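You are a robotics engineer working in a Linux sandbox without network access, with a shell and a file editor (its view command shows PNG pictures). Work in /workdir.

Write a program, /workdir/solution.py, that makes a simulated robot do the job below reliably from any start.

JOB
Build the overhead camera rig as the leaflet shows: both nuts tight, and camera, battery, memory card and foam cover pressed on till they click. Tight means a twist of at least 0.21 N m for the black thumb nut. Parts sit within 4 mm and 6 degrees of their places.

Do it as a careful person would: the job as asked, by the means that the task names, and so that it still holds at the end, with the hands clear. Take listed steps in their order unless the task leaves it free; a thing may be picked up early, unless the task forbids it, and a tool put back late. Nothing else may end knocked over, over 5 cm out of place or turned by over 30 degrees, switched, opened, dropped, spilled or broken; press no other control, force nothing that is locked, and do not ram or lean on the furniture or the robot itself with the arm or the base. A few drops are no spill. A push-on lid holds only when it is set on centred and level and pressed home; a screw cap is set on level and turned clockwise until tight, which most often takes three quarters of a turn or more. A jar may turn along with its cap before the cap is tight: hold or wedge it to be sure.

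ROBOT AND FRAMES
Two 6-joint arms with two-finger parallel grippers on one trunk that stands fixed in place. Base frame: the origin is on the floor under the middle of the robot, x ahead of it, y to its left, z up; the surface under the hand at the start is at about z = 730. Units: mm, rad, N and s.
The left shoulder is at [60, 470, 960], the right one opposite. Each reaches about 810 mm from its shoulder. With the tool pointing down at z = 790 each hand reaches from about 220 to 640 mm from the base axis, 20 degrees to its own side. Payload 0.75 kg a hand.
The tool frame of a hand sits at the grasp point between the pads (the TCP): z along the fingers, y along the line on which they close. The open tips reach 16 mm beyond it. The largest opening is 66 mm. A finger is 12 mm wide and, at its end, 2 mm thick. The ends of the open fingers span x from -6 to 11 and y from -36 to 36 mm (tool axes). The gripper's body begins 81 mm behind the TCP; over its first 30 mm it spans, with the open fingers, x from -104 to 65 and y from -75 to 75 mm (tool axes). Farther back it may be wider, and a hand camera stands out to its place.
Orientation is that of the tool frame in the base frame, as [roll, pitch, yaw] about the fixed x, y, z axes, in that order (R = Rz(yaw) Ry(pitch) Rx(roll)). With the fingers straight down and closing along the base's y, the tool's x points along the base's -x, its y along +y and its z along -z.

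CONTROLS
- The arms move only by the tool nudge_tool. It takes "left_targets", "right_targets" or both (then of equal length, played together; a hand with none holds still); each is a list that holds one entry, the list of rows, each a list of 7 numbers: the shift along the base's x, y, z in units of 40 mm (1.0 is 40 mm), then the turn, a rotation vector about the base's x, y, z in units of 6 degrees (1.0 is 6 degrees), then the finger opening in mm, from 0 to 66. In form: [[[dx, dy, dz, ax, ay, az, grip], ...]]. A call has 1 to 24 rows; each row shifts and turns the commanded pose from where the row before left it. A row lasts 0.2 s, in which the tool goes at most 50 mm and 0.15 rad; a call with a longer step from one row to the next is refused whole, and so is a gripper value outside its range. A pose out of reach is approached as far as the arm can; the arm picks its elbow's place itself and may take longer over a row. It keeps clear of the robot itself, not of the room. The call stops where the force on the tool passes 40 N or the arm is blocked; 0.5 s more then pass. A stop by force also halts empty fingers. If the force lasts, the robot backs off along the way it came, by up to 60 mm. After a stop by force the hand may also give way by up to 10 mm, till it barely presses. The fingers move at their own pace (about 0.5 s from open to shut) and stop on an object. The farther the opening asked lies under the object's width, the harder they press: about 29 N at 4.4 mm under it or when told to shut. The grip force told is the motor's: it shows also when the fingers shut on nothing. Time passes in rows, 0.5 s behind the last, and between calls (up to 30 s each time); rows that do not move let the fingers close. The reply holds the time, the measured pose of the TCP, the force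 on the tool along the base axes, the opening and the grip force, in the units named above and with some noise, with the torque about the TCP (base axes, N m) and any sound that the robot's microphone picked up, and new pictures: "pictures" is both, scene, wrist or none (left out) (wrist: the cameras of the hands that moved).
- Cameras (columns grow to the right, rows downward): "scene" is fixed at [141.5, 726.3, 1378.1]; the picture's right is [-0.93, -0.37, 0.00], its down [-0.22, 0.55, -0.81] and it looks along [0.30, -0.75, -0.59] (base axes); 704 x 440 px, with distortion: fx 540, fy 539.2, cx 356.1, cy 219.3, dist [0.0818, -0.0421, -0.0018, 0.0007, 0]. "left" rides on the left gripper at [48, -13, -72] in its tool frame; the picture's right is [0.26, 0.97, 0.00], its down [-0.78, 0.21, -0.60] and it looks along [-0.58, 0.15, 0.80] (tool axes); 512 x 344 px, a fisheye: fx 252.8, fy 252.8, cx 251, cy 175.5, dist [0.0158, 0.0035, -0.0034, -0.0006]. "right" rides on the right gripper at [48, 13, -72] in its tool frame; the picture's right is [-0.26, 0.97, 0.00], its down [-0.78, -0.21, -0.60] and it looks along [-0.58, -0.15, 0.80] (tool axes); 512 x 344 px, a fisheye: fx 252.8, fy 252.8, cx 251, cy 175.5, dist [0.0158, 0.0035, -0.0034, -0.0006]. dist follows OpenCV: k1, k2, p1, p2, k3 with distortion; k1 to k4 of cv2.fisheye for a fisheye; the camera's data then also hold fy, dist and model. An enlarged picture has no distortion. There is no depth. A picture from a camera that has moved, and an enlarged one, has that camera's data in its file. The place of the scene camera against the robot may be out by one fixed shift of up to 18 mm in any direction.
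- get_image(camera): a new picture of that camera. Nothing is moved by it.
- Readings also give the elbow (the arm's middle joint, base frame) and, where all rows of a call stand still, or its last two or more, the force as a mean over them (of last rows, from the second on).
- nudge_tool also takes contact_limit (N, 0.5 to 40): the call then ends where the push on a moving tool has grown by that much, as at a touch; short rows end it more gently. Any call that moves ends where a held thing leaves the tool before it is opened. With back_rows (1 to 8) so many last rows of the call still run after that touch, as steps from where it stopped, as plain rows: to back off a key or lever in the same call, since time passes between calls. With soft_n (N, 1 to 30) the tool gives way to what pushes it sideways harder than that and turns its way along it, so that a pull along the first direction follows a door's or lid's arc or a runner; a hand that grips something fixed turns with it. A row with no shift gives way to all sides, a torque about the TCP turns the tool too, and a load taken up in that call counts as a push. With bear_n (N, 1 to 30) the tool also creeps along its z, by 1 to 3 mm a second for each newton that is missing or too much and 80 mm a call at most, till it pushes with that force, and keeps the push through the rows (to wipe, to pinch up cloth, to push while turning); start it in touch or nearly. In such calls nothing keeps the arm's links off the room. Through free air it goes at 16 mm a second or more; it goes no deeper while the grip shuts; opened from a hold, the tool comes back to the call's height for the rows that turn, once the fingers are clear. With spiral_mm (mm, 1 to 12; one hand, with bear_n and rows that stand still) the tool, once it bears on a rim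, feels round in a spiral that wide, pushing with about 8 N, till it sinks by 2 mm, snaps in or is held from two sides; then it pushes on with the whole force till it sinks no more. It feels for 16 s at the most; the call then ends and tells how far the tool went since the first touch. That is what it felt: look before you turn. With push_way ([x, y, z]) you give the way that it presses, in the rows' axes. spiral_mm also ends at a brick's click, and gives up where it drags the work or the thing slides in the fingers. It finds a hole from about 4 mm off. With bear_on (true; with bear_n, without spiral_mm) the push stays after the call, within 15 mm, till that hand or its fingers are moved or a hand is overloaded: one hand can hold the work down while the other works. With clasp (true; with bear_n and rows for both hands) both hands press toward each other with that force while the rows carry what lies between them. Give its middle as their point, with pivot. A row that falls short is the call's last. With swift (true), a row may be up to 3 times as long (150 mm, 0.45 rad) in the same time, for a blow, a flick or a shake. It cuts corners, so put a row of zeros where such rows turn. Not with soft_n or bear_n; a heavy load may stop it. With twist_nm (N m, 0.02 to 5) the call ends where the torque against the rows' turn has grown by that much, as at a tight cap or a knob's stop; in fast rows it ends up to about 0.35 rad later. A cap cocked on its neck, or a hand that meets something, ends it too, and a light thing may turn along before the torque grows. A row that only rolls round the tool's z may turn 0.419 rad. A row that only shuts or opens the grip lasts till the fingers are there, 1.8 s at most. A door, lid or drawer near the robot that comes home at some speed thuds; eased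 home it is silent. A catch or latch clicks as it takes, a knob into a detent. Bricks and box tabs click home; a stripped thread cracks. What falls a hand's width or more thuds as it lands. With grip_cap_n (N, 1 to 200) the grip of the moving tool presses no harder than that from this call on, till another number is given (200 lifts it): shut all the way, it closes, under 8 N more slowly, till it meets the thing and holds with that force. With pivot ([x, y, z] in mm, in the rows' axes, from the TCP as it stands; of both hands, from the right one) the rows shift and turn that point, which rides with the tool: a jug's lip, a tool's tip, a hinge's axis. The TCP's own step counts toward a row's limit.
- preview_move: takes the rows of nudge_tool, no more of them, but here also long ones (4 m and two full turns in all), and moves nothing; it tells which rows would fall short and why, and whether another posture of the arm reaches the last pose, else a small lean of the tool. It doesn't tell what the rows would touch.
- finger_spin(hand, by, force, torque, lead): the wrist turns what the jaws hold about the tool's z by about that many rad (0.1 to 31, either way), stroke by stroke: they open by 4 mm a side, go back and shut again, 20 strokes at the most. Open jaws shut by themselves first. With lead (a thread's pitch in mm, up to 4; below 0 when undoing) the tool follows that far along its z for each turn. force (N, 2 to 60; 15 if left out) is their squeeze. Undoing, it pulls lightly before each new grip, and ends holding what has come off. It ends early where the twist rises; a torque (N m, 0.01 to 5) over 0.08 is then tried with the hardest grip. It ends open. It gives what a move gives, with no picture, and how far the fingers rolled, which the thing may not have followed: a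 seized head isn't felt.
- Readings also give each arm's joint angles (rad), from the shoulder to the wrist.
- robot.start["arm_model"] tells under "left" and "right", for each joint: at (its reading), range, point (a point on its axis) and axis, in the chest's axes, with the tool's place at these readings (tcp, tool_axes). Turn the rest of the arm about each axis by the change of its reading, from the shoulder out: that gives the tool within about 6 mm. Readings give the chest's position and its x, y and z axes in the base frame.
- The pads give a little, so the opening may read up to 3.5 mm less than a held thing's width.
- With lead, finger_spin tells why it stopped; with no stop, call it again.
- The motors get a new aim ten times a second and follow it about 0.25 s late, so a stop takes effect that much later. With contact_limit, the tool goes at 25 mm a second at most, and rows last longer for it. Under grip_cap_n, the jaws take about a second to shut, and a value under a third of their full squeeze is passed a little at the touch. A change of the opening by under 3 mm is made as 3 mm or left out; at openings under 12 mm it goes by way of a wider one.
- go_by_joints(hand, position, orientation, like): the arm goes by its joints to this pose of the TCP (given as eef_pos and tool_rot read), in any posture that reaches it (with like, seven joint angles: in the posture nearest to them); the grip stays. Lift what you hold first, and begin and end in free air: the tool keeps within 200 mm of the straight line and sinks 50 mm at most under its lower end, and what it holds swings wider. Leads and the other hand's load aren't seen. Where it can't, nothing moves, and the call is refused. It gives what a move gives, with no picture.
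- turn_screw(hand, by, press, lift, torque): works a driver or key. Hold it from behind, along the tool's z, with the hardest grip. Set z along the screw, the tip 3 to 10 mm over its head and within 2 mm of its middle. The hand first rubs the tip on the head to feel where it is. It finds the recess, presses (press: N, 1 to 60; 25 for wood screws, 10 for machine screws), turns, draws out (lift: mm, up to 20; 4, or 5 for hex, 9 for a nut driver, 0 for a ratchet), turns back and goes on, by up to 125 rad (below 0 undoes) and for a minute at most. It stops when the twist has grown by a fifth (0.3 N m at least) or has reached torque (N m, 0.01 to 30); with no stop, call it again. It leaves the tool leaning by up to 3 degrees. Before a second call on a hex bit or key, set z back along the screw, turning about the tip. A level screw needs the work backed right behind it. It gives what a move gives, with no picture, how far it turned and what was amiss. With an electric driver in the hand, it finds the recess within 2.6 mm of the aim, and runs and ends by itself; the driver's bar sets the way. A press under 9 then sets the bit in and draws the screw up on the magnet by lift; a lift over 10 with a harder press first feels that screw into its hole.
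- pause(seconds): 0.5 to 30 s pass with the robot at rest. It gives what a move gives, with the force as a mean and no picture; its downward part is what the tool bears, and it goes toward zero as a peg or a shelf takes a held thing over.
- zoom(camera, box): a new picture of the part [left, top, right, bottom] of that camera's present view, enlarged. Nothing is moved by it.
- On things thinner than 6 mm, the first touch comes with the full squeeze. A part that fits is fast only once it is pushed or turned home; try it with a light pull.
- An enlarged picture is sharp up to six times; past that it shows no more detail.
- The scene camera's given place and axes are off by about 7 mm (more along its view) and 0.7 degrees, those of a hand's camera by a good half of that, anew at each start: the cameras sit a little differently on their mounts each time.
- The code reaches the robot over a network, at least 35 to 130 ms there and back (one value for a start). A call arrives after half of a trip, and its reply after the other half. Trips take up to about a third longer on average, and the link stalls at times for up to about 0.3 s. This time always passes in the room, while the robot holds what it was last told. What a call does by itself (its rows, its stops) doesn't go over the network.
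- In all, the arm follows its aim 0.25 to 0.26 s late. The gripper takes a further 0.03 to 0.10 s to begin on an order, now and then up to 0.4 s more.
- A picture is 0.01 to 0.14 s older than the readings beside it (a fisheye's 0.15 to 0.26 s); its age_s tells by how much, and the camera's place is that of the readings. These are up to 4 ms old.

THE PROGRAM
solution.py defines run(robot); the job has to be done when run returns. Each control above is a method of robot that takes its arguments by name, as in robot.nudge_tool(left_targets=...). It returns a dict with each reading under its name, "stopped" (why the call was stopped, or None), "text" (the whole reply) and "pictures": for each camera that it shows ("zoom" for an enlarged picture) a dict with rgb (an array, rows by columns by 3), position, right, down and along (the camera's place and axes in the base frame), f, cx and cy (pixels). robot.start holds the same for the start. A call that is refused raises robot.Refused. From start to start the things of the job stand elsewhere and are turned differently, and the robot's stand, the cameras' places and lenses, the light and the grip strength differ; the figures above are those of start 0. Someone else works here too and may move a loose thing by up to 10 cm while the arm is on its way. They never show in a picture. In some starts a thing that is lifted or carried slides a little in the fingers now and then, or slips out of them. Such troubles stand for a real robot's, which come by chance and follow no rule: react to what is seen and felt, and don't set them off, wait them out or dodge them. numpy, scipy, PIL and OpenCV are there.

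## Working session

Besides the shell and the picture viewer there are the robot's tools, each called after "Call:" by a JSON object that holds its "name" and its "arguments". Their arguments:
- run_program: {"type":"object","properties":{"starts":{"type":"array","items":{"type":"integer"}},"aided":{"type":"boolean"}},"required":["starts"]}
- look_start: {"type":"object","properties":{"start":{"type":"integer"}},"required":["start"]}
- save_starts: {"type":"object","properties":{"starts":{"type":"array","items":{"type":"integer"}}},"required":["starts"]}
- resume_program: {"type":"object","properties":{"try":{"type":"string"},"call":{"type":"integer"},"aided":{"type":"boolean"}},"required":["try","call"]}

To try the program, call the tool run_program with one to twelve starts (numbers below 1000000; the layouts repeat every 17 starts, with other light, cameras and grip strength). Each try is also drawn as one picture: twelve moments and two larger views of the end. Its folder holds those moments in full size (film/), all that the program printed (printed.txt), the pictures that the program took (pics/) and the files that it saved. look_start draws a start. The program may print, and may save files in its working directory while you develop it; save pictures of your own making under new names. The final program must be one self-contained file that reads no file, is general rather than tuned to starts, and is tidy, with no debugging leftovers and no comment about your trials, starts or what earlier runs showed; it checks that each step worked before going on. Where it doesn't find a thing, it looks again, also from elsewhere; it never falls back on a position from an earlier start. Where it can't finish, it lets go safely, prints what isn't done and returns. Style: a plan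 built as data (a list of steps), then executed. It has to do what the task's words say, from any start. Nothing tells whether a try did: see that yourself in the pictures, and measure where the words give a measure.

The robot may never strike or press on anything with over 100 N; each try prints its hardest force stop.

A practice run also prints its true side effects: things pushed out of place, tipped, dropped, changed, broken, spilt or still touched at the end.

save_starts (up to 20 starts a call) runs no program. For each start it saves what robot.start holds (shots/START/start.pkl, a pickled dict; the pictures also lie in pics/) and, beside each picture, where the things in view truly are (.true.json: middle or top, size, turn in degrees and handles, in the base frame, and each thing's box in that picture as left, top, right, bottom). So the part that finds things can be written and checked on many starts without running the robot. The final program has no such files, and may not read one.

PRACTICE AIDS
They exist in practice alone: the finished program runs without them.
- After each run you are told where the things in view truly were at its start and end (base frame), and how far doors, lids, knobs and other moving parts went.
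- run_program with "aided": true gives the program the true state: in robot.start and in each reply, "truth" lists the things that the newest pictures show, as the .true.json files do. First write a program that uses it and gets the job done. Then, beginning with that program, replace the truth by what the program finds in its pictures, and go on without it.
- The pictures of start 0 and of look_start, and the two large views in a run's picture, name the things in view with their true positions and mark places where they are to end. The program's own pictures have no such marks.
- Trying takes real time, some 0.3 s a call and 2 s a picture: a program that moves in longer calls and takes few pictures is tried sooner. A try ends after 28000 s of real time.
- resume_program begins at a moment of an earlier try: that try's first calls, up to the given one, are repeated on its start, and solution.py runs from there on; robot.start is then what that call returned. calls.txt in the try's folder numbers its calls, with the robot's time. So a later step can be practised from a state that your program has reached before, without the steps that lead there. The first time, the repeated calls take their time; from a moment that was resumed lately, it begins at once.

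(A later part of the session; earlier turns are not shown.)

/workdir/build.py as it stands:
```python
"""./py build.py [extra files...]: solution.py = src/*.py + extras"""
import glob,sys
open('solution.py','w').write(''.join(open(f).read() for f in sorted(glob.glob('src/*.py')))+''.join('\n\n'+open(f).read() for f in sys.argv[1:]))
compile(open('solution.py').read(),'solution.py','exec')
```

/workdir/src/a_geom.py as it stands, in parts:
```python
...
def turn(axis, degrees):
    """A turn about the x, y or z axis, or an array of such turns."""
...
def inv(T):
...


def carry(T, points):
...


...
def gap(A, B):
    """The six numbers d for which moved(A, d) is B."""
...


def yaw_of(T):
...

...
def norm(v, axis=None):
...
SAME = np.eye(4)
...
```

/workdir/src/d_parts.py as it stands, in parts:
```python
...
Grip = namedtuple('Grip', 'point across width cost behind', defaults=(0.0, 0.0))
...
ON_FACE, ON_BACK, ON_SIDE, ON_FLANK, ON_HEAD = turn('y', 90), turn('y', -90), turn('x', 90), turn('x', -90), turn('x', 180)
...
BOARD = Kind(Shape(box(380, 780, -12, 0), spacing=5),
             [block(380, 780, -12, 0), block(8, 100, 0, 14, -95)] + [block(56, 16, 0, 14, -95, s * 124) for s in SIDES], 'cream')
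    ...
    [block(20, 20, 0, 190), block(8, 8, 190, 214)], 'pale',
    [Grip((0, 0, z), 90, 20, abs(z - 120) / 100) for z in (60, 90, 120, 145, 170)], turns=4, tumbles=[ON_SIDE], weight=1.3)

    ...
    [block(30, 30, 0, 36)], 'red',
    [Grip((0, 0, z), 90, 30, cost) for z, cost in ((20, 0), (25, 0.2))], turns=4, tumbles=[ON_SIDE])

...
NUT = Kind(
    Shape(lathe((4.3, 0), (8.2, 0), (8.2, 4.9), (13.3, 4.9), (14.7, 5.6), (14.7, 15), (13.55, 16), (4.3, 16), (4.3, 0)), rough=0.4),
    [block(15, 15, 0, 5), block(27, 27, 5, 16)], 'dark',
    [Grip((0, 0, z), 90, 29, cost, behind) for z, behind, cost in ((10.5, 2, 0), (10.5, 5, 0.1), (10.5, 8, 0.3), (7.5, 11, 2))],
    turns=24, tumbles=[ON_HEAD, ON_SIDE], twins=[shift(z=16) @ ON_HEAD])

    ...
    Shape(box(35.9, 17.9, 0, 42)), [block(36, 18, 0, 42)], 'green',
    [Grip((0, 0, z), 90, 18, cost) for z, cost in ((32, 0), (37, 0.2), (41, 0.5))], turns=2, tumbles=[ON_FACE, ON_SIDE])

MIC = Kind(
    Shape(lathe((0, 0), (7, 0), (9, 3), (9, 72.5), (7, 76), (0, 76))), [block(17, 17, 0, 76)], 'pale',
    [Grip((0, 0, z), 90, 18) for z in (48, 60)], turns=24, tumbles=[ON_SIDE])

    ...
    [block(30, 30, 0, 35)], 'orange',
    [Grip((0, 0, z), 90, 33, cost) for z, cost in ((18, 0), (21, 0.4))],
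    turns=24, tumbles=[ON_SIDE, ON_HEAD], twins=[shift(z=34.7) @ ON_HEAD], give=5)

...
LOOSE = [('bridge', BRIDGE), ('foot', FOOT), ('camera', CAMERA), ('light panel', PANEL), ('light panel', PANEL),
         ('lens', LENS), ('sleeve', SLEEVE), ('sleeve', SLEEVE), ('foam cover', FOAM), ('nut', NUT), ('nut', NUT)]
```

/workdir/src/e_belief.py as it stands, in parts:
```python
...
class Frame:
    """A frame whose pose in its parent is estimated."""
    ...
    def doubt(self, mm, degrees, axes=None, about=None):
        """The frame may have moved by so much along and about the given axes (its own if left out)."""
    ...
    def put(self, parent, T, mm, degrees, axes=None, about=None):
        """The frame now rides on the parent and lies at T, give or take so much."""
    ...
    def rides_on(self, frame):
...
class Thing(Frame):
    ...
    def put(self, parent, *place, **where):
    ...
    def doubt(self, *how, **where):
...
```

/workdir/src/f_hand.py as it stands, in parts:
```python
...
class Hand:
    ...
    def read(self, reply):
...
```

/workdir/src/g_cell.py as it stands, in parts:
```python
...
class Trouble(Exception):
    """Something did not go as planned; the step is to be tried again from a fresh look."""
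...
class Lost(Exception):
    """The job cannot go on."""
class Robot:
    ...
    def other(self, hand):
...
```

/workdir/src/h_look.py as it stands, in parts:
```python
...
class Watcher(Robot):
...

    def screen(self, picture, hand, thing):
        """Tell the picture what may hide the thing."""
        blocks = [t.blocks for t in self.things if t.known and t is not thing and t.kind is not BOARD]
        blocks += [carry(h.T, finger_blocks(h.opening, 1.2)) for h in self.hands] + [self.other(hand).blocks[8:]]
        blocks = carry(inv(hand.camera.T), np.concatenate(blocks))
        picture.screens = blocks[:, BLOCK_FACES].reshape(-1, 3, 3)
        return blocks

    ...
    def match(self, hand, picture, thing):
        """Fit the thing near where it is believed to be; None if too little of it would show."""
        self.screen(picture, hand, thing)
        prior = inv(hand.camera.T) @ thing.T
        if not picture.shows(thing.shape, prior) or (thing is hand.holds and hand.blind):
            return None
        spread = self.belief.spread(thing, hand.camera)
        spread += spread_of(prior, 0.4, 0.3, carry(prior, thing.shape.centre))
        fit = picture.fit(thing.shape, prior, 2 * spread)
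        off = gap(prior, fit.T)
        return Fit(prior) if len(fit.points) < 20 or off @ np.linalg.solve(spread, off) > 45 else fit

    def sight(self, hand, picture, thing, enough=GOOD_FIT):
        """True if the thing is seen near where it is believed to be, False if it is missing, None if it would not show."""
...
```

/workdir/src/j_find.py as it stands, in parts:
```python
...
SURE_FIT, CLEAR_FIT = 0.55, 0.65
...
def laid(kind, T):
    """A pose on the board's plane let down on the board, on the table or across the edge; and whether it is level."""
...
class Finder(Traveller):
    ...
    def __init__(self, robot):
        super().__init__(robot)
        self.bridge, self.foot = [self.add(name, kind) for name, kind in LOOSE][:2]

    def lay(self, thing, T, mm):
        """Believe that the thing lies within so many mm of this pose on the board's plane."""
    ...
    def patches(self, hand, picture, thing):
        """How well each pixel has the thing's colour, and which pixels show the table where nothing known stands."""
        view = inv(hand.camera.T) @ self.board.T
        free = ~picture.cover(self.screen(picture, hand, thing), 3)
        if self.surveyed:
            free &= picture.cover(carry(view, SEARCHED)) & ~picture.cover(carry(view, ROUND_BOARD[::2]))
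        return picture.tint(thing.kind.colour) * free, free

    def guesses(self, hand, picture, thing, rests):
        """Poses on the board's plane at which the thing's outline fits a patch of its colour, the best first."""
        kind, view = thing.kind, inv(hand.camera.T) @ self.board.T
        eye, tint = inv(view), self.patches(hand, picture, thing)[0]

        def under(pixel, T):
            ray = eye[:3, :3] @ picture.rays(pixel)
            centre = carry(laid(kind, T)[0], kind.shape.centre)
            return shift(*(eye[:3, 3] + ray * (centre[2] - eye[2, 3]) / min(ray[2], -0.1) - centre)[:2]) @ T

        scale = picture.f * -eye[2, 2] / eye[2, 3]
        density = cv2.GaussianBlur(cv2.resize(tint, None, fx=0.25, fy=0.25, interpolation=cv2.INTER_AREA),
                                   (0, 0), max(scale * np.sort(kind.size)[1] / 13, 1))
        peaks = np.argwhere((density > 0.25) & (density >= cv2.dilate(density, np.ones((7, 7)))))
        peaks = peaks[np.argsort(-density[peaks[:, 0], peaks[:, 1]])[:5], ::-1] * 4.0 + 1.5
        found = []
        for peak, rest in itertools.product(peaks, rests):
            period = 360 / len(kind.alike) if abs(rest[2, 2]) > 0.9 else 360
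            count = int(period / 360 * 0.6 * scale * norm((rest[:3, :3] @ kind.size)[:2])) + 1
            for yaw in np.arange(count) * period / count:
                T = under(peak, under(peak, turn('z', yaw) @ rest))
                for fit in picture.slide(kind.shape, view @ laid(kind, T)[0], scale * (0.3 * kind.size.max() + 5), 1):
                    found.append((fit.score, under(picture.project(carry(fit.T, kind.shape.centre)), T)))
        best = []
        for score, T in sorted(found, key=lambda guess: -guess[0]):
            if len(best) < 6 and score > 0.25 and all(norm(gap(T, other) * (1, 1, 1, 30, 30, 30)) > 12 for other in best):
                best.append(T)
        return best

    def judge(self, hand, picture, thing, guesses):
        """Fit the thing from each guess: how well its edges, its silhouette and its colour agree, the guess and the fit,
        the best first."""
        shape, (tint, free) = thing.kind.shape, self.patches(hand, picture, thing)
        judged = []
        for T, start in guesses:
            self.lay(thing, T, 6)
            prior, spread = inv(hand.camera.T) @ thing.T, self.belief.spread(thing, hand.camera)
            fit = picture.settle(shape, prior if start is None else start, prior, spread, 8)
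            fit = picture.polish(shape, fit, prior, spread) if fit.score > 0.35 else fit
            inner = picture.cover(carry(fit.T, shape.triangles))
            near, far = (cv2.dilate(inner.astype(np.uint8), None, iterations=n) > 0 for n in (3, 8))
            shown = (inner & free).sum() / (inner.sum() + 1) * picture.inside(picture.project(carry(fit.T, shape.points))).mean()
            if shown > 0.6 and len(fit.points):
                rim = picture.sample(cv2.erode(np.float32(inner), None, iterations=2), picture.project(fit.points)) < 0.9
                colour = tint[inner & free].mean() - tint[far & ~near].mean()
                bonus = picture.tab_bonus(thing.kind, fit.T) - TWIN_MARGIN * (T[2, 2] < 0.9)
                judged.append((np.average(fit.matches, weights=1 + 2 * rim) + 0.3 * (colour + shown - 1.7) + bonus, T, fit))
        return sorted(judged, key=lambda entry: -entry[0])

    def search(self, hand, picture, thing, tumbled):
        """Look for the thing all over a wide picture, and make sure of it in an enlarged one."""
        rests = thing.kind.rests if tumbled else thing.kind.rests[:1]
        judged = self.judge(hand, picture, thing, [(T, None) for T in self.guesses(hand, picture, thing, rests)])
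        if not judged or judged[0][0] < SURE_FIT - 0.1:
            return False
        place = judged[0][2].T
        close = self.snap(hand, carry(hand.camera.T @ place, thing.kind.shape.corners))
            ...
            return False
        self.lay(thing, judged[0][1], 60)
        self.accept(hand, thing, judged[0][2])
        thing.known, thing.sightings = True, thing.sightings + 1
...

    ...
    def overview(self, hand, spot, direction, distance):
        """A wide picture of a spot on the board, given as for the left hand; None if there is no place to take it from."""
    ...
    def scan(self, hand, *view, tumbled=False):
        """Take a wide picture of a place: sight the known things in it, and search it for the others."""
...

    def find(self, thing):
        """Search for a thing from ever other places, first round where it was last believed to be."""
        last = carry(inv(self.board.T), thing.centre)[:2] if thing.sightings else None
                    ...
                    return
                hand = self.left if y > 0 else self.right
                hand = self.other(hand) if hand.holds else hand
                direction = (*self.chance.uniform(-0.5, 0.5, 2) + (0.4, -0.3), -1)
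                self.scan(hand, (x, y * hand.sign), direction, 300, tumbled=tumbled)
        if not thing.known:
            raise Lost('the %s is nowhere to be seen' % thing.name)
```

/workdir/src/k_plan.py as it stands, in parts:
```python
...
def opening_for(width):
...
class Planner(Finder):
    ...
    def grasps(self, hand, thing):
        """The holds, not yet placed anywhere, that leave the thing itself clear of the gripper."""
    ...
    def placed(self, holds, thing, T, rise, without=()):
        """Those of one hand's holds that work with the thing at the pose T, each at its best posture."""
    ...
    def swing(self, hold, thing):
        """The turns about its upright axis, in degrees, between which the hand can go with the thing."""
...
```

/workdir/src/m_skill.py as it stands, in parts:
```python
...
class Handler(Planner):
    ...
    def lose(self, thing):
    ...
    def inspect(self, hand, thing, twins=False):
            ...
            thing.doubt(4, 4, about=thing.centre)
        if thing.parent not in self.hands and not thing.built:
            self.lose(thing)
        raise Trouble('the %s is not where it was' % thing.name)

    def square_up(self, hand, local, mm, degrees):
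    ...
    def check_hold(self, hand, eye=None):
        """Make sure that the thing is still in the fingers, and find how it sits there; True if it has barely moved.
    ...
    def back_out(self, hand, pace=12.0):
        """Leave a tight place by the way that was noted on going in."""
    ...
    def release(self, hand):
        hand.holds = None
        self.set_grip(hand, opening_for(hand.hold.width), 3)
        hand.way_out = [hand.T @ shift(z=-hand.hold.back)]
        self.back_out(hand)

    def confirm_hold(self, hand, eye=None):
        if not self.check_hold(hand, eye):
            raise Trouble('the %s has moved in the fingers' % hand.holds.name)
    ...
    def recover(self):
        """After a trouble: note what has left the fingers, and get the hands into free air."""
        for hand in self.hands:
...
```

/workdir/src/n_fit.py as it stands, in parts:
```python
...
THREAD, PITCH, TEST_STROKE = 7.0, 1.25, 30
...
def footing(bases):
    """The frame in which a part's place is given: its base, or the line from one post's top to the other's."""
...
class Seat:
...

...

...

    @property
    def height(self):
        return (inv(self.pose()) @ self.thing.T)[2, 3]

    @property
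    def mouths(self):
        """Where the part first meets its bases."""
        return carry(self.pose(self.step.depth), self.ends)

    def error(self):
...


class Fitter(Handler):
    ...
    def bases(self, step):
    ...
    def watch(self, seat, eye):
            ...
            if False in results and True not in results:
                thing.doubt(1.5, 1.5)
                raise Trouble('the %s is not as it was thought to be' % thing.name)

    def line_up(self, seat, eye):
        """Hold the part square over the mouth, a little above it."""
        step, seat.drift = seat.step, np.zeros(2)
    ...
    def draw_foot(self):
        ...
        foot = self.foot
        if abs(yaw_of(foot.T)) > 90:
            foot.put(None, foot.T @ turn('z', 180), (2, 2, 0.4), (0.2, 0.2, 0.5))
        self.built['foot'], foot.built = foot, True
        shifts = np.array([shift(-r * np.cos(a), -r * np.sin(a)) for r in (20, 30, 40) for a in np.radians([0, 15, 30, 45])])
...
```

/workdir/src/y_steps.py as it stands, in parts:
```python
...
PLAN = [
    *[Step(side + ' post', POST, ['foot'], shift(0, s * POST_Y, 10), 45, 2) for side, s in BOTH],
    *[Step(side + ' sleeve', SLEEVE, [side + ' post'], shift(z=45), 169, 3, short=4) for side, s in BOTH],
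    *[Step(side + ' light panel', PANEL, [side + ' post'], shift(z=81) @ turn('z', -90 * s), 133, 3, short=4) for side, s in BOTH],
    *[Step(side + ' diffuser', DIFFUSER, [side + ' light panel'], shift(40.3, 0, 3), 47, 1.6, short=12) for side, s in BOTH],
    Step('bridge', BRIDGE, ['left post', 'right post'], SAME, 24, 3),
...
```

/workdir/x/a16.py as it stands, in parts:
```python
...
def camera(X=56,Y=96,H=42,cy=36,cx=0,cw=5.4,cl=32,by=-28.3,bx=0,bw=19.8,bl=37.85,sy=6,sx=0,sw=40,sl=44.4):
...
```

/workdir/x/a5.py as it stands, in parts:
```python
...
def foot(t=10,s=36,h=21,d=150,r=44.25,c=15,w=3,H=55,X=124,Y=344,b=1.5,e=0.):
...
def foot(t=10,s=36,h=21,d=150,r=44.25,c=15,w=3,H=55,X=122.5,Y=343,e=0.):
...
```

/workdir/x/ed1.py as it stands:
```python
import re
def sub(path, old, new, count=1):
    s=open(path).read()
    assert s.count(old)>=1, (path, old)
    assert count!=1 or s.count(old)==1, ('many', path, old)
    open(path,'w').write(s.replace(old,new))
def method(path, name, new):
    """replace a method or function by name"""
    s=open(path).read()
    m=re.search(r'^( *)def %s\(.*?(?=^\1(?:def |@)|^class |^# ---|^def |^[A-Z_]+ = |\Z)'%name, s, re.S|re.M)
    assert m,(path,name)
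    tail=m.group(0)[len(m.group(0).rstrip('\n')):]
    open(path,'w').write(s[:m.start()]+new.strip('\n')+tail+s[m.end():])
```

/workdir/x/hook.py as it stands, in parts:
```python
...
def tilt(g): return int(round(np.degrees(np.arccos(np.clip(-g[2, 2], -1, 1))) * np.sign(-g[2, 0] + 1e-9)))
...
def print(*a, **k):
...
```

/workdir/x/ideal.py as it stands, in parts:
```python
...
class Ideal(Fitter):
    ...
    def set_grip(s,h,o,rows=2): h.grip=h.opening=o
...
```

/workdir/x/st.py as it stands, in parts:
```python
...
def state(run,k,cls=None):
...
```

```bash
cd /workdir && cat > x/ed2.py <<'EOF'
exec(open('x/ed1.py').read())
sub('src/e_belief.py','''    @property
    def blocks(self):
        return carry(self.T, self.kind.blocks)
''','''    @property
    def support(self):
        """The rack or the foot that the thing stands in, or else the thing itself."""
        return self.parent.support if isinstance(self.parent, Thing) and self.parent.kind is not BOARD else self

    @property
    def blocks(self):
        return carry(self.T, self.kind.blocks)
''')
sub('src/h_look.py','''    def screen(self, picture, hand, thing):
        """Tell the picture what may hide the thing."""
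        blocks = [t.blocks for t in self.things if t.known and t is not thing and t.kind is not BOARD]
''','''    def screen(self, picture, hand, sought):
        """Tell the picture what may hide the things sought."""
        blocks = [t.blocks for t in self.things if t.known and t not in sought and t.kind is not BOARD]
''')
sub('src/h_look.py','self.screen(picture, hand, thing)','self.screen(picture, hand, [thing])')
f='src/j_find.py'
sub(f,'''in LOOSE][:2]
''','''in LOOSE][:2]
        self.probe = Frame(self.belief)
''')
method(f,'lay','''
    def lay(self, frame, kind, T, mm):
        """Believe that a part's frame lies within so many mm of this pose on the board's plane."""
        T, level = laid(kind, T)
        T = self.board.T @ T
        frame.put(None, T, (mm, mm, 0.4 if level else 5), (0.25, 0.25, mm) if level else (6, 6, mm),
                  axes=SAME, about=carry(T, kind.shape.centre))
''')
sub(f,'self.screen(picture, hand, thing), 3)','self.screen(picture, hand, [t for t in self.things if t.rides_on(thing)]), 3)')
sub(f,'''                best.append(T)
        return best
''','''                best.append(T)
        before = inv(self.board.T) @ thing.T
        return [max(T @ kind.alike, key=lambda turned: (turned * before)[:3, :3].sum()) for T in best]
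''')
sub(f,'''            self.lay(thing, T, 6)
            prior, spread = inv(hand.camera.T) @ thing.T, self.belief.spread(thing, hand.camera)
''','''            self.lay(self.probe, thing.kind, T, 6)
            prior, spread = inv(hand.camera.T) @ self.probe.T, self.belief.spread(self.probe, hand.camera)
''')
sub(f,'self.lay(thing, judged[0][1], 60)','self.lay(thing, thing.kind, judged[0][1], 60)')
sub(f,'''                hand = self.left if y > 0 else self.right
                hand = self.other(hand) if hand.holds else hand
                direction = (*self.chance.uniform(-0.5, 0.5, 2) + (0.4, -0.3), -1)
                self.scan(hand, (x, y * hand.sign), direction, 300, tumbled=tumbled)
        if not thing.known:
            raise Lost('the %s is nowhere to be seen' % thing.name)
''','''                self.scan(*self.outlook(x, y, 300), tumbled=tumbled)
        if not thing.known:
            raise Lost('the %s is nowhere to be seen' % thing.name)

    def relocate(self, thing):
        """Make sure of the place of a rack or of the foot; True if it has been moved, with all that stands in it."""
        before = thing.T
        for _ in range(4):
            hand, *view = self.outlook(*(inv(self.board.T) @ before)[:2, 3], 280 + 0.4 * thing.kind.size.max())
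            picture = self.overview(hand, *view)
            if picture and (self.sight(hand, picture, thing, SURE_FIT) or self.search(hand, picture, thing, False)):
                break
        return norm(gap(before, thing.T) * (1, 1, 1, 100, 100, 100)) > 5
''')
sub(f,'''    def find(self, thing):
''','''    def outlook(self, x, y, distance):
        """The free hand nearest to a spot on the board, and a view of that spot from a chance direction."""
        hand = min(self.hands, key=lambda hand: (bool(hand.holds or hand.way_out), -y * hand.sign))
        return hand, (x, y * hand.sign), (*self.chance.uniform(-0.5, 0.5, 2) + (0.4, -0.3), -1), distance

    def find(self, thing):
''')
f='src/m_skill.py'
sub(f,'''        if thing.parent not in self.hands and not thing.built:
            self.lose(thing)
        raise Trouble('the %s is not where it was' % thing.name)
''','''        carried_off = (thing.built or thing.support is not thing) and self.relocate(thing.support)
        if not (carried_off or thing.built or thing.parent in self.hands):
            self.lose(thing)
        raise Trouble('the %s is not where it was' % thing.name)
''')
sub(f,'''            self.back_out(hand)
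''' if False else '''                self.set_grip(hand, opening_for(hand.hold.width), 3)
            self.back_out(hand)
''','''                self.set_grip(hand, opening_for(hand.hold.width), 3)
            self.back_out(hand)
            if hand.holds:
                with contextlib.suppress(Trouble):
                    self.check_hold(hand)
''')
sub(f,'''"""After a trouble: note what has left the fingers, and get the hands into free air."""''','''"""After a trouble: note what has left the fingers, get the hands into free air and look at what they hold."""''')
f='src/n_fit.py'
sub(f,'''                thing.doubt(1.5, 1.5)
''','''                thing.doubt(1.5, 1.5)
                if thing.built:
                    self.foot.doubt((4, 4, 0), (0, 0, 1.5))
                    self.relocate(self.foot)
''')
sub(f,'''        if abs(yaw_of(foot.T)) > 90:
            foot.put(None, foot.T @ turn('z', 180), (2, 2, 0.4), (0.2, 0.2, 0.5))
''','')
f='src/d_parts.py'
sub(f,'''for z in (60, 90, 120, 145, 170)], turns=4, tumbles=[ON_SIDE], weight=1.3)''','''for z in (60, 90, 120, 145, 170)] + [Grip((0, 0, 110), 90, 20, 1.5, 9)],
    turns=4, tumbles=[ON_SIDE], weight=1.3)''')
sub(f,'''for z, cost in ((20, 0), (25, 0.2))], turns=4''','''for z, cost in ((20, 0), (25, 0.2))] + [Grip((0, 0, 20), 90, 30, 1.5, 5)],
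    turns=4''')
sub(f,'''    [Grip((0, 0, z), 90, 18, cost) for z, cost in ((32, 0), (37, 0.2), (41, 0.5))], turns=2''','''    [Grip((0, 0, z), 90, 18, cost) for z, cost in ((32, 0), (37, 0.2), (41, 0.5))]
    + [Grip((0, 0, 30), across, width, 2, 10) for across, width in ((0, 36), (90, 18))], turns=2''')
sub(f,'''    [Grip((0, 0, z), 90, 18) for z in (48, 60)], turns=24''','''    [Grip((0, 0, z), 90, 18) for z in (48, 60)] + [Grip((0, 0, 48), 90, 18, 1.5, 10)], turns=24''')
sub(f,'''for z, cost in ((18, 0), (21, 0.4))],
''','''for z, cost in ((18, 0), (21, 0.4))] + [Grip((0, 0, 18), 90, 33, 1.5, 4)],
''')
EOF
./py x/ed2.py && ./py build.py && grep -n "\.lay(\|\.screen(" x/*.py src/*.py | cut -c1-120 | head -20; cat x/t7.py | head -20
```

```text
x/ed2.py:21:sub('src/h_look.py','self.screen(picture, hand, thing)','self.screen(picture, hand, [thing])')
x/ed2.py:35:sub(f,'self.screen(picture, hand, thing), 3)','self.screen(picture, hand, [t for t in self.things if t.rides
x/ed2.py:42:sub(f,'''            self.lay(thing, T, 6)
x/ed2.py:44:''','''            self.lay(self.probe, thing.kind, T, 6)
x/ed2.py:47:sub(f,'self.lay(thing, judged[0][1], 60)','self.lay(thing, thing.kind, judged[0][1], 60)')
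x/t3.py:17:            w.screen(pic,h,t); T=inv(h.camera.T)@t.T
x/t6.py:13:        w.screen(pic,h,None)
src/h_look.py:49:        self.screen(picture, hand, [thing])
src/j_find.py:50:        free = ~picture.cover(self.screen(picture, hand, [t for t in self.things if t.rides_on(thing)])
src/j_find.py:91:            self.lay(self.probe, thing.kind, T, 6)
src/j_find.py:117:        self.lay(thing, thing.kind, judged[0][1], 60)
exec(open('x/rp.py').read())
FOAMXY={2:(68,-325),11:(-142,-405)}
def world(s,cls,drag=(0,0)):
    class Rb: start=pickle.load(open('shots/%d/start.pkl'%s,'rb')); Refused=KeyError
    w=cls(Rb()); TR=[true_pose(t) for t in truth(s)]
    for t in w.things[1:]:
        k=[i for i,(kind,T) in enumerate(TR) if kind is t.kind]
        if k: T=TR.pop(k[0])[1]; t.put(None,T@turn('z',180*(t.kind is FOOT and abs(yaw_of(T))>90)),.5,.3); t.known=True
    w.lay_out_kit()
    for t in w.things:
        if not t.known: t.put(None,w.board.T@shift(*(FOAMXY.get(s,(-150,-360)) if t.kind is FOAM else (60,-390))),.5,.3); t.known=True
    w.foot.local=shift(*drag)@w.foot.local
    return w
def tilt(g): z=g[:3,2]; return int(round(np.degrees(np.arccos(np.clip(-z[2],-1,1)))*np.sign(-g[2,0]+1e-9)))
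if __name__=='__main__':
  for a in sys.argv[1:]:
    s,*d=map(int,a.split(',')); w=world(s,Planner,d or (0,0)); names={'foot':w.foot}; out=[]; t0=time.time()
    for st in PLAN:
        T=names[st.base].T@st.place; best=None
        cands=[t for t in w.things if t.kind is st.kind and not t.built]
```

```bash
cd /workdir && cat > x/fix.py <<'EOF'
def fix(rig):
    for t in rig.things: t.__dict__.setdefault('shape', t.kind.shape)
    for h in rig.hands:
        h.__dict__.setdefault('blind', False); h.__dict__.setdefault('bearings', 2); h.senses = np.array([-h.sign, 1, 1, -h.sign, 1, -h.sign])
    if not hasattr(rig, 'probe'): rig.probe = Frame(rig.belief)
EOF
echo '{"until": 15, "resume": "runs/044_start108/state/11.pkl"}' > opt.json && ./py build.py x/hook.py x/fix.py
```

```text
(no output)
```

Call:
{"name": "resume_program", "arguments": {"try": "044_start108", "call": 476}}

```text
start 108: the program ran to its end; ended at 1193 s after 296 calls; force stops 0; side effects: none; picture: runs/045_start108/film.png
truly, at the start (base frame, mm): rig foot middle [518.0, -20.0, 769.0], turned -90.0 degrees; rig post middle [588.0, 310.0, 854.0], turned -90.0 degrees; spacer sleeve middle [318.0, 392.0, 754.0], turned -133.0 degrees; light panel middle [502.0, 205.0, 767.0], turned -173.0 degrees; diffuser middle [363.0, 331.0, 778.0], turned -90.0 degrees; rig post middle [588.0, 230.0, 854.0], turned -90.0 degrees; spacer sleeve middle [294.0, -23.0, 760.0], turned -150.0 degrees; light panel middle [423.0, 404.0, 761.0], turned -90.0 degrees; diffuser middle [363.0, 281.0, 778.0], turned -90.0 degrees; camera bridge middle [368.0, -20.0, 769.0], turned -90.0 degrees; camera lens middle [491.0, -254.0, 773.0], turned -94.0 degrees; microphone middle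 [588.0, -260.0, 784.0], turned -90.0 degrees; black thumb nut middle [289.0, -271.0, 750.0], turned -12.0 degrees; black thumb nut middle [399.0, -258.0, 750.0], turned 170.0 degrees; film camera middle [473.0, -355.0, 763.0], turned 0.0 degrees; camera battery middle [588.0, -360.0, 771.0], turned -90.0 degrees
truly, at the end (base frame, mm): rig foot middle [502.0, -31.0, 769.0], turned -92.0 degrees; rig post middle [507.0, 119.0, 859.0], turned -93.0 degrees; spacer sleeve middle [506.0, 119.0, 815.0], turned -92.0 degrees; light panel middle [498.0, -165.0, 858.0], turned 87.0 degrees; diffuser middle [504.0, 78.0, 869.0], turned -93.0 degrees; rig post middle [498.0, -180.0, 859.0], turned 177.0 degrees; spacer sleeve middle [498.0, -180.0, 815.0], turned -2.0 degrees; light panel middle [506.0, 103.0, 858.0], turned -93.0 degrees; diffuser middle [500.0, -139.0, 869.0], turned -93.0 degrees; camera bridge middle [503.0, -30.0, 955.0], turned -92.0 degrees; camera lens middle [491.0, -254.0, 773.0], turned -94.0 degrees; black thumb nut middle [498.0, -180.0, 958.0], turned 143.0 degrees; black thumb nut middle [507.0, 119.0, 958.0], turned -91.0 degrees; film camera middle [473.0, -355.0, 763.0], turned 0.0 degrees; camera battery middle [588.0, -360.0, 771.0], turned -90.0 degrees; memory card middle [588.0, -310.0, 767.0], turned -90.0 degrees
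```

```bash
cd /workdir; cut -c1-150 runs/045_start108/log.txt | grep -v 'lead\|glide\|look' | head -150
```

```text
 568.0 #476 STEP 11 left nut cpu 1
 568.0 #476   pick nut at [ 399.3 -258.6  742. ]: right tilt 0 at [ 1.8  0.  18.5] w29 cost 1.4
 579.1 #477     drive r 12 err [1.1 1.1 0.6]
 584.1 #483     shut 28.3 (w 29) force 32.5
 585.5 #485     hold r open 28.3 0.70 0.69 0.69 0.69 0.69 moved [ 0.  -0.4  0. ] [ 0.1 -0.2 -0.8]
 585.5 #485   set_down nut at [ 402.  -257.5  768.3]: right tilt 0 at [ 0.1 -2.1 17.3] w29 cost 2.3
 596.3 #487     drive r 28 err [-0.   1.6  1.9]
 596.3 #488     hold r open 28.4 0.70 0.70 0.70 0.70 0.70 moved [-0.   0.3 -0. ] [-0.1 -0.2 -0.3]
 601.6 #493   pick nut at [319.8 -21.1 741.8]: left tilt -45 at [ 7.   0.  14.9] w29 cost 1.8
 606.0 #494     drive r 15 err [-2.8  0.2  3.4]
 610.6 #495     drive l 19 err [ 0.4 -0.6  0.6]
 615.2 #500     shut 28.6 (w 29) force 32.7
 616.7 #502     hold l open 28.6 0.80 0.80 0.79 0.80 0.80 moved [-0.   0.4 -0. ] [ 0.3  0.3 -1.1]
 616.7 #502   insert left tilt -45 at [ 3.6  6.1 13.7] w29 cost 0.2
 627.1 #504     drive l 41 err [ 0.4  0.1 -1. ]
 631.5 #505     drive r 17 err [ 0.3 -0.2  1.5]
 631.5 #507     hold l open 28.4 0.81 0.81 0.81 0.82 0.81 moved [0. 0. 0.] [-0.1 -0.1 -0.2]
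 631.5 #509    watch h 11.7 error [0.97 0.28]
 633.3 #512    watch h 7.1 error [1.45 0.22]
 634.4 #515    watch h 3.9 error [1.54 0.15]
 635.4 #516    slide from 12.9 error [0.74 0.05]
 635.4 #516    lowest -3.0
 639.3 #521    slid True to 1.4 error [1.46 0.34]
 642.4 #526    seen height -0.2 off [-1.9 -0.6 -0.2 -0.3 -0.4  0.1] nut 0.85 (2.0,0.2)
 642.4 #526 STEP 12 tightening of the left nut cpu 18
 642.4 #526   turning left tilt -30 at [ 5.6  0.  16.5] w29 cost 1.5 swing (np.int64(48), np.int64(-30))
 648.6 #527     drive r 17 err [-2.3  0.8  2.5]
 657.8 #529     drive l 39 err [-0.2  0.5  1.7]
 662.7 #534    twist  h 6.9 0..-30/-30 borne 0.11 grip 28.7 32.4
 665.6 #536    watch h -9.5 error [0.09 0.06]
 669.2 #537    twist  h 6.5 48..-30/-30 borne 0.09 grip 28.2 32.7
 675.2 #539    twist  h 6.2 48..-30/-30 borne 0.09 grip 28.8 33.1
 681.7 #541    twist  h 6.0 48..-30/-30 borne 0.12 grip 28.1 32.5
 688.0 #543    twist  h 5.7 48..-30/-30 borne 0.11 grip 28.8 32.6
 695.2 #545    twist  h 5.5 48..-30/-30 borne 0.14 grip 28.3 32.4
 701.1 #547    twist  h 5.2 48..-30/-30 borne 0.10 grip 28.6 32.6
 704.1 #549    watch h -10.7 error [0.02 0.01]
 707.6 #550    twist  h 5.0 48..-30/-30 borne 0.07 grip 28.6 25.8
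 713.9 #552    twist  h 4.8 48..-30/-30 borne 0.08 grip 28.4 32.3
 720.3 #554    twist  h 4.5 48..-30/-30 borne 0.13 grip 28.8 32.9
 727.7 #556   REPLY stopped in row 12 (left hand): the torque grew by the amount asked; the commanded pose is now the measured one []
 728.5 #557     go l q4 1.48 err [-0.2  0.   0.1] dq [-0. -0.  0.  0. -0. -0.]
 728.5 #557    twist  h 4.3 48..-12/-30 borne 0.16 grip 28.1 32.5
 734.1 #560    twist TEST h 4.2 15..-15/-15 borne 0.09 grip 28.2 32.6
 740.1 #562    twist  h 3.9 48..-30/-30 borne 0.14 grip 28.1 32.2
 742.9 #564    watch h -12.0 error [0.08 0.06]
 746.2 #565    twist  h 3.7 48..-30/-30 borne 0.08 grip 28.8 32.6
 753.0 #567    twist  h 3.5 48..-30/-30 borne 0.12 grip 28.4 32.5
 759.3 #569    twist  h 3.2 48..-30/-30 borne 0.13 grip 28.6 32.2
 766.0 #571    twist  h 3.0 48..-30/-30 borne 0.08 grip 28.7 26.7
 771.9 #573    twist  h 2.7 48..-30/-30 borne 0.07 grip 28.3 32.5
 779.5 #575    twist  h 2.5 48..-30/-30 borne 0.09 grip 28.8 32.7
 782.3 #577    watch h -14.0 error [0.16 0.11]
 785.6 #578    twist  h 2.0 48..-30/-30 borne 0.13 grip 28.1 32.7
 791.6 #580    twist  h 1.8 48..-30/-30 borne 0.10 grip 28.8 32.7
 797.9 #582    twist  h 1.5 48..-30/-30 borne 0.12 grip 28.4 33.2
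 803.9 #584    twist  h 1.3 48..-30/-30 borne 0.11 grip 28.6 32.5
 810.7 #586    twist  h 1.0 48..-30/-30 borne 0.11 grip 28.8 27.6
 816.6 #588   REPLY stopped in row 11 (left hand): the torque grew by the amount asked; the commanded pose is now the measured one []
 817.4 #589     go l q4 1.42 err [-0.1  0.1  0.1] dq [ 0.  0. -0. -0.  0. -0.]
 817.4 #589    twist  h 0.8 48..-8/-30 borne 0.16 grip 28.1 33.0
 820.0 #592    watch h -15.6 error [0.06 0.04]
 822.9 #593    twist TEST h 0.5 15..-15/-15 borne 0.11 grip 28.4 32.3
 828.8 #595    twist  h 0.2 48..-30/-30 borne 0.08 grip 28.3 32.4
 834.8 #597    twist  h 0.0 48..-30/-30 borne 0.09 grip 28.8 32.6
 842.5 #599   REPLY stopped in row 13 (left hand): the torque grew by the amount asked; the commanded pose is now the measured one []
 843.2 #600     go l q4 1.77 err [ 0.1 -0.  -0. ] dq [-0.    0.01 -0.01 -0.    0.01 -0.  ]
 843.2 #600    twist  h 0.0 48..-29/-30 borne 0.16 grip 28.1 32.4
 849.2 #603    twist TEST h 0.0 15..-15/-15 borne 0.12 grip 28.8 32.6
 855.2 #605    twist  h 0.0 48..-30/-30 borne 0.16 grip 28.9 26.9
 858.0 #607    watch h -16.5 error [0.1  0.07]
 862.5 #608    twist  h 0.0 48..-30/-30 borne 0.41 grip 28.9 33.4
 868.6 #611    twist TEST h 0.0 15..-15/-15 borne 0.50 grip 28.2 32.8
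 874.0 #614    twist TEST h 0.0 15..-15/-15 borne 0.40 grip 28.2 32.6
 877.0 #617    watch h -16.2 error [0.1  0.06]
 879.3 #619 STEP 13 right nut cpu 21
 879.3 #619   pick nut at [ 288.7 -270.9  741.8]: right tilt -45 at [ 7.   0.  14.9] w29 cost 1.6
 883.4 #620     drive r 15 err [-3.3 -0.4 -3.7]
 889.4 #627     shut 28.1 (w 29) force 32.6
 890.8 #629     hold r open 28.1 0.81 0.80 0.80 0.80 0.80 moved [0.  0.6 0. ] [ 0.1  1.5 -0.7]
 890.8 #629   insert right tilt -45 at [ 0.1  6.3 13.4] w29 cost 0.2
 899.0 #631     drive r 30 err [ 1.4 -1.3  3.1]
 902.8 #633     go l q4 -0.33 err [-2.   1.3 11.2] dq [-0.   -0.02  0.01  0.    0.01 -0.  ]
 904.1 #634     drive l 14 err [-1.  -0.2  5.1]
 904.1 #636     hold r open 28.0 0.82 0.82 0.82 0.83 0.82 0.86 0.86 0.86 0.86 0.85 moved [-0.1  0.  -0.1] [-0.1  0.2  0.6]
 904.1 #638    watch h 14.3 error [3.75 1.59]
 906.4 #641    watch h 9.2 error [3.59 0.29]
 907.5 #644    watch h 5.1 error [2.12 0.4 ]
 908.5 #645    slide from 13.6 error [0.3  0.34]
 908.5 #645    lowest -3.0
 912.4 #650    slid True to 1.3 error [0.84 0.46]
 915.4 #655    seen height 0.9 off [-0.1  0.   0.9  0.2  0.2 -0.2] right post 0.83 (0.4,0.2); nut 0.87 (1.6,0.4)
 915.4 #655 STEP 14 tightening of the right nut cpu 25
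 915.4 #655   turning right tilt -68 at [ 5.1  0.  11.4] w29 cost 2.3 swing (np.int64(42), np.int64(-36))
 920.4 #657     go l q4 0.17 err [ 2.6 -2.5 -1.2] dq [-0.    0.01 -0.01 -0.   -0.01 -0.01]
 923.8 #658     drive l 19 err [-0.4  1.2  0.2]
 925.8 #659     drive r 6 err [-1.7  0.5 -0.3]
 931.4 #664    twist  h 6.9 0..-36/-36 borne 0.08 grip 27.8 32.5
 934.2 #666    watch h -8.0 error [0.17 0.16]
 937.5 #667    twist  h 6.8 42..-36/-36 borne 0.09 grip 28.7 31.7
 943.5 #669    twist  h 6.5 42..-36/-36 borne 0.08 grip 28.1 32.8
 949.7 #671    twist  h 6.3 42..-36/-36 borne 0.08 grip 28.1 31.9
 956.8 #673    twist  h 6.0 42..-36/-36 borne 0.16 grip 28.1 31.8
 962.8 #676    twist TEST h 5.9 15..-15/-15 borne 0.10 grip 28.0 32.1
 968.3 #678    twist  h 5.7 42..-36/-36 borne 0.08 grip 28.0 33.2
 971.1 #680    watch h -9.7 error [0.24 0.19]
 977.3 #681    twist  h 5.7 42..-36/-36 borne 0.16 grip 28.6 31.7
 983.4 #684    twist TEST h 5.6 15..-15/-15 borne 0.09 grip 28.0 32.6
 991.8 #686    twist  h 5.4 42..-36/-36 borne 0.16 grip 28.0 33.0
 998.1 #689    twist TEST h 5.3 15..-15/-15 borne 0.14 grip 28.1 32.5
1003.8 #691    twist  h 5.1 42..-36/-36 borne 0.16 grip 28.2 32.3
1010.0 #694    twist TEST h 5.0 15..-15/-15 borne 0.13 grip 28.4 32.1
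1012.4 #696    watch h -10.9 error [0.13 0.14]
1017.8 #697    twist  h 4.8 42..-36/-36 borne 0.16 grip 28.0 31.8
1023.9 #700    twist TEST h 4.7 15..-15/-15 borne 0.08 grip 28.0 32.6
1031.1 #702    twist  h 4.5 42..-36/-36 borne 0.16 grip 27.8 32.6
1037.3 #705    twist TEST h 4.4 15..-15/-15 borne 0.12 grip 28.2 32.7
1044.2 #707    twist  h 4.1 42..-36/-36 borne 0.16 grip 28.1 30.9
1050.1 #710    twist TEST h 4.0 15..-15/-15 borne 0.11 grip 28.0 32.4
1052.6 #712    watch h -12.3 error [0.23 0.16]
1057.9 #713    twist  h 3.6 42..-36/-36 borne 0.16 grip 28.0 32.8
1063.9 #716    twist TEST h 3.5 15..-15/-15 borne 0.12 grip 28.6 32.7
1069.4 #718    twist  h 3.3 42..-36/-36 borne 0.16 grip 28.0 29.6
1075.6 #721    twist TEST h 3.2 15..-15/-15 borne 0.07 grip 28.0 32.2
1082.0 #723    twist  h 3.0 42..-36/-36 borne 0.16 grip 28.0 31.8
1088.1 #726    twist TEST h 2.9 15..-15/-15 borne 0.10 grip 28.6 32.7
1090.8 #728    watch h -13.3 error [0.21 0.22]
1097.0 #729    twist  h 2.5 42..-36/-36 borne 0.16 grip 28.3 31.1
1103.2 #732    twist TEST h 2.4 15..-15/-15 borne 0.10 grip 28.0 32.3
1110.5 #734    twist  h 2.2 42..-36/-36 borne 0.08 grip 28.0 32.6
1116.5 #736    twist  h 1.9 42..-36/-36 borne 0.16 grip 28.2 31.6
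1122.6 #739    twist TEST h 1.8 15..-15/-15 borne 0.12 grip 28.3 32.5
1128.9 #741   REPLY stopped in row 9 (right hand): the torque grew by the amount asked; the commanded pose is now the measured one []
1129.7 #742     go r q4 1.26 err [1.  0.1 0.4] dq [-0.    0.01 -0.02 -0.01  0.01  0.01]
1129.7 #742    twist  h 1.6 42..6/-36 borne 0.16 grip 28.1 32.4
1131.9 #745    watch h -14.8 error [0.4  0.31]
1135.1 #746    twist TEST h 1.3 15..-15/-15 borne 0.11 grip 28.8 32.4
1141.0 #748    twist  h 1.1 42..-36/-36 borne 0.03 grip 28.9 26.8
1148.7 #750   REPLY stopped in row 13 (right hand): the torque grew by the amount asked; the commanded pose is now the measured one []
1149.6 #751     go r q4 0.76 err [0.  0.  0.1] dq [-0.    0.   -0.01 -0.02  0.01  0.01]
1149.6 #751    twist  h 0.8 42..-22/-36 borne 0.16 grip 28.0 32.6
1155.2 #754    twist TEST h 0.7 15..-15/-15 borne 0.12 grip 28.6 32.4
1162.8 #756    twist  h 0.5 42..-36/-36 borne 0.06 grip 28.1 32.1
1168.7 #758    twist  h 0.2 42..-36/-36 borne 0.11 grip 28.0 32.8
1171.5 #760    watch h -15.4 error [0.36 0.25]
1176.6 #761    twist  h 0.2 42..-36/-36 borne 0.35 grip 27.8 31.4
1182.8 #764    twist TEST h 0.1 15..-15/-15 borne 0.29 grip 26.6 28.1
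1188.3 #767    twist TEST h 0.0 15..-15/-15 borne 0.44 grip 26.3 27.0
1190.9 #770    watch h -16.9 error [0.26 0.35]
1193.4 #772 END 15
```

```bash
cd /workdir && ./py build.py && cat > x/t_nut.py <<'EOF'
exec(open('x/st.py').read())
for k,side in ((12,'left'),(14,'right')):
    w=state(45,k); st=PLAN[k-2]; b=w.bases(st); nut=next(t for t in w.things if t.kind is NUT and t.parent is b[0])
    seat=footing(b)@st.place
    print(side,seat[:3,3],'bridge in seat frame',carry(inv(seat)@w.built['bridge'].T,(0,150*(1 if k==12 else -1),8)))
    for h in w.hands:
        H=w.placed(w.grasps(h,nut),nut,seat,THREAD)
        H=[x for x in H if abs(tilt(x.grasp))<50]
        print(h.side,' '.join('%d/%.0f/%.1f/%d'%(tilt(x.grasp),x.grasp[2,3],x.cost,np.ptp(w.swing(x,nut))) for x in H))
EOF
./py x/t_nut.py
```

```text
left [506.45 118.1  949.99] bridge in seat frame [ 0.01 -0.33  0.25]
left -45/12/0.6/24 -37/12/0.6/24 -30/12/0.6/24 -23/12/0.7/24 -15/12/0.9/24 8/13/2.8/30 15/13/0.9/30 23/13/0.7/24 30/12/0.6/24 38/12/0.6/24 45/12/0.6/24 -45/13/0.7/24 -37/14/0.7/24 -30/14/0.7/24 -23/15/0.8/30 -15/15/1.0/30 -8/15/3.7/30 8/16/3.3/30 15/16/1.1/30 23/16/0.8/24 30/15/0.7/24 38/15/0.7/24 45/15/0.7/24 -45/15/0.9/78 -37/16/0.9/78 -30/17/0.9/78 -23/17/1.0/72 -15/18/1.2/72 -8/18/2.5/54 8/19/2.8/126 15/19/1.3/30 23/19/1.0/24 30/18/0.9/24 38/18/0.9/24 45/17/0.9/24 -45/13/2.6/24 -37/15/2.6/24 -30/16/2.6/24 -23/17/2.7/24 -15/17/2.9/72 -8/18/4.2/54 8/19/4.5/126 15/19/3.0/30 23/19/2.7/24 30/18/2.6/24 38/18/2.6/24 45/17/2.6/24
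right 
right [ 494.91 -181.16  950.34] bridge in seat frame [-0.28  0.21  2.07]
left 
right -45/12/0.6/24 -37/12/0.6/18 -30/12/0.6/18 -23/12/0.6/18 -15/12/0.6/18 -8/12/0.7/24 0/12/0.8/24 8/13/0.7/30 15/13/0.6/24 23/13/0.6/24 30/12/0.6/24 38/12/0.6/24 45/12/0.7/24 -45/13/0.7/24 -37/14/0.7/24 -30/14/0.7/24 -23/15/0.7/24 -15/15/0.7/24 -8/15/0.8/24 0/16/0.9/30 8/16/0.8/30 15/16/0.7/24 23/16/0.7/24 30/15/0.7/24 38/15/0.7/24 45/15/0.7/24 -45/15/0.9/24 -37/16/0.9/24 -30/17/0.9/24 -23/17/0.9/24 -15/18/0.9/24 -8/18/1.0/36 0/18/1.1/30 8/19/1.0/36 15/19/0.9/24 23/19/0.9/24 30/18/0.9/24 38/18/0.9/24 45/17/0.9/24 -45/13/2.6/24 -37/15/2.6/24 -30/16/2.6/24 -23/17/2.6/24 -15/17/2.6/24 -8/18/2.7/24 0/18/2.8/30 8/19/2.7/36 15/19/2.6/24 23/19/2.6/24 30/18/2.6/24 38/18/2.6/24 45/17/2.6/24
```

```bash
cd /workdir && cat > x/ed2.py <<'EOF'
exec(open('x/ed1.py').read())
sub('src/d_parts.py','''    [Grip((0, 0, z), 90, 29, cost, behind) for z, behind, cost in ((10.5, 2, 0), (10.5, 5, 0.1), (10.5, 8, 0.3), (7.5, 11, 2))],
''','''    [Grip((0, 0, 10.5), 90, 29, cost, behind) for behind, cost in ((2, 0), (5, 0.1), (8, 0.3), (10.5, 0.8))]
    + [Grip((0, 0, 7.5), 90, 29, 2, 11)],
''')
EOF
./py x/ed2.py && ./py build.py && sed -i 's/H=\[x for x in H if abs(tilt(x.grasp))<50\]/H=[x for x in H if np.ptp(w.swing(x,nut))>50]/' x/t_nut.py && ./py x/t_nut.py; grep -n ' go \| drive' runs/045_start108/log.txt | head -30 | cut -c1-150
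```

```text
left [506.45 118.1  949.99] bridge in seat frame [ 0.01 -0.33  0.25]
left -75/11/0.6/78 -68/11/0.6/72 -75/11/0.7/78 -68/11/0.7/72 -60/12/0.7/78 -75/11/0.9/78 -68/12/0.9/72 -60/13/0.9/78 -52/14/0.9/72 -45/15/0.9/78 -37/16/0.9/78 -30/17/0.9/78 -23/17/1.0/72 -15/18/1.2/72 -8/18/2.5/54 8/19/2.8/126 -75/11/1.4/78 -68/12/1.4/72 -60/14/1.4/78 -52/15/1.4/72 -45/16/1.4/78 -37/17/1.4/78 -30/18/1.4/72 -23/19/1.5/72 -15/20/1.6/72 -8/21/2.1/54 8/21/2.4/126 15/21/1.6/150 23/21/1.5/114 30/21/1.4/114 38/20/1.4/120 45/20/1.4/78 53/19/1.4/72 60/18/1.4/72 68/17/1.4/72 75/16/1.4/78 83/14/1.4/72 -68/9/2.6/66 -15/17/2.9/72 -8/18/4.2/54 8/19/4.5/126
right 
right [ 494.91 -181.16  950.34] bridge in seat frame [-0.28  0.21  2.07]
left 
right -68/11/0.8/78 -68/12/0.9/78 -68/12/1.4/78 -60/14/1.4/78 -52/15/1.4/78 -45/16/1.4/84 -37/17/1.4/90 -30/18/1.4/96 -23/19/1.4/102 -15/20/1.4/114 -8/21/1.4/132 0/21/1.6/132 8/21/1.5/180 15/21/1.4/168
3: 579.1 #477     drive r 12 err [1.1 1.1 0.6]
13: 596.3 #487     drive r 28 err [-0.   1.6  1.9]
20: 606.0 #494     drive r 15 err [-2.8  0.2  3.4]
21: 610.6 #495     drive l 19 err [ 0.4 -0.6  0.6]
30: 627.1 #504     drive l 41 err [ 0.4  0.1 -1. ]
31: 631.5 #505     drive r 17 err [ 0.3 -0.2  1.5]
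58: 648.6 #527     drive r 17 err [-2.3  0.8  2.5]
59: 657.8 #529     drive l 39 err [-0.2  0.5  1.7]
99: 728.5 #557     go l q4 1.48 err [-0.2  0.   0.1] dq [-0. -0.  0.  0. -0. -0.]
146: 817.4 #589     go l q4 1.42 err [-0.1  0.1  0.1] dq [ 0.  0. -0. -0.  0. -0.]
161: 843.2 #600     go l q4 1.77 err [ 0.1 -0.  -0. ] dq [-0.    0.01 -0.01 -0.    0.01 -0.  ]
187: 883.4 #620     drive r 15 err [-3.3 -0.4 -3.7]
198: 899.0 #631     drive r 30 err [ 1.4 -1.3  3.1]
199: 902.8 #633     go l q4 -0.33 err [-2.   1.3 11.2] dq [-0.   -0.02  0.01  0.    0.01 -0.  ]
200: 904.1 #634     drive l 14 err [-1.  -0.2  5.1]
227: 920.4 #657     go l q4 0.17 err [ 2.6 -2.5 -1.2] dq [-0.    0.01 -0.01 -0.   -0.01 -0.01]
228: 923.8 #658     drive l 19 err [-0.4  1.2  0.2]
229: 925.8 #659     drive r 6 err [-1.7  0.5 -0.3]
335:1129.7 #742     go r q4 1.26 err [1.  0.1 0.4] dq [-0.    0.01 -0.02 -0.01  0.01  0.01]
347:1149.6 #751     go r q4 0.76 err [0.  0.  0.1] dq [-0.    0.   -0.01 -0.02  0.01  0.01]
```

```bash
cd /workdir && echo '{"until": 21}' > opt.json && ./py build.py x/hook.py && df -h /workdir | tail -1 && du -sh runs
```

```text
/dev/vda        252G  3.9G   78G   5% /
2.4G	runs
```

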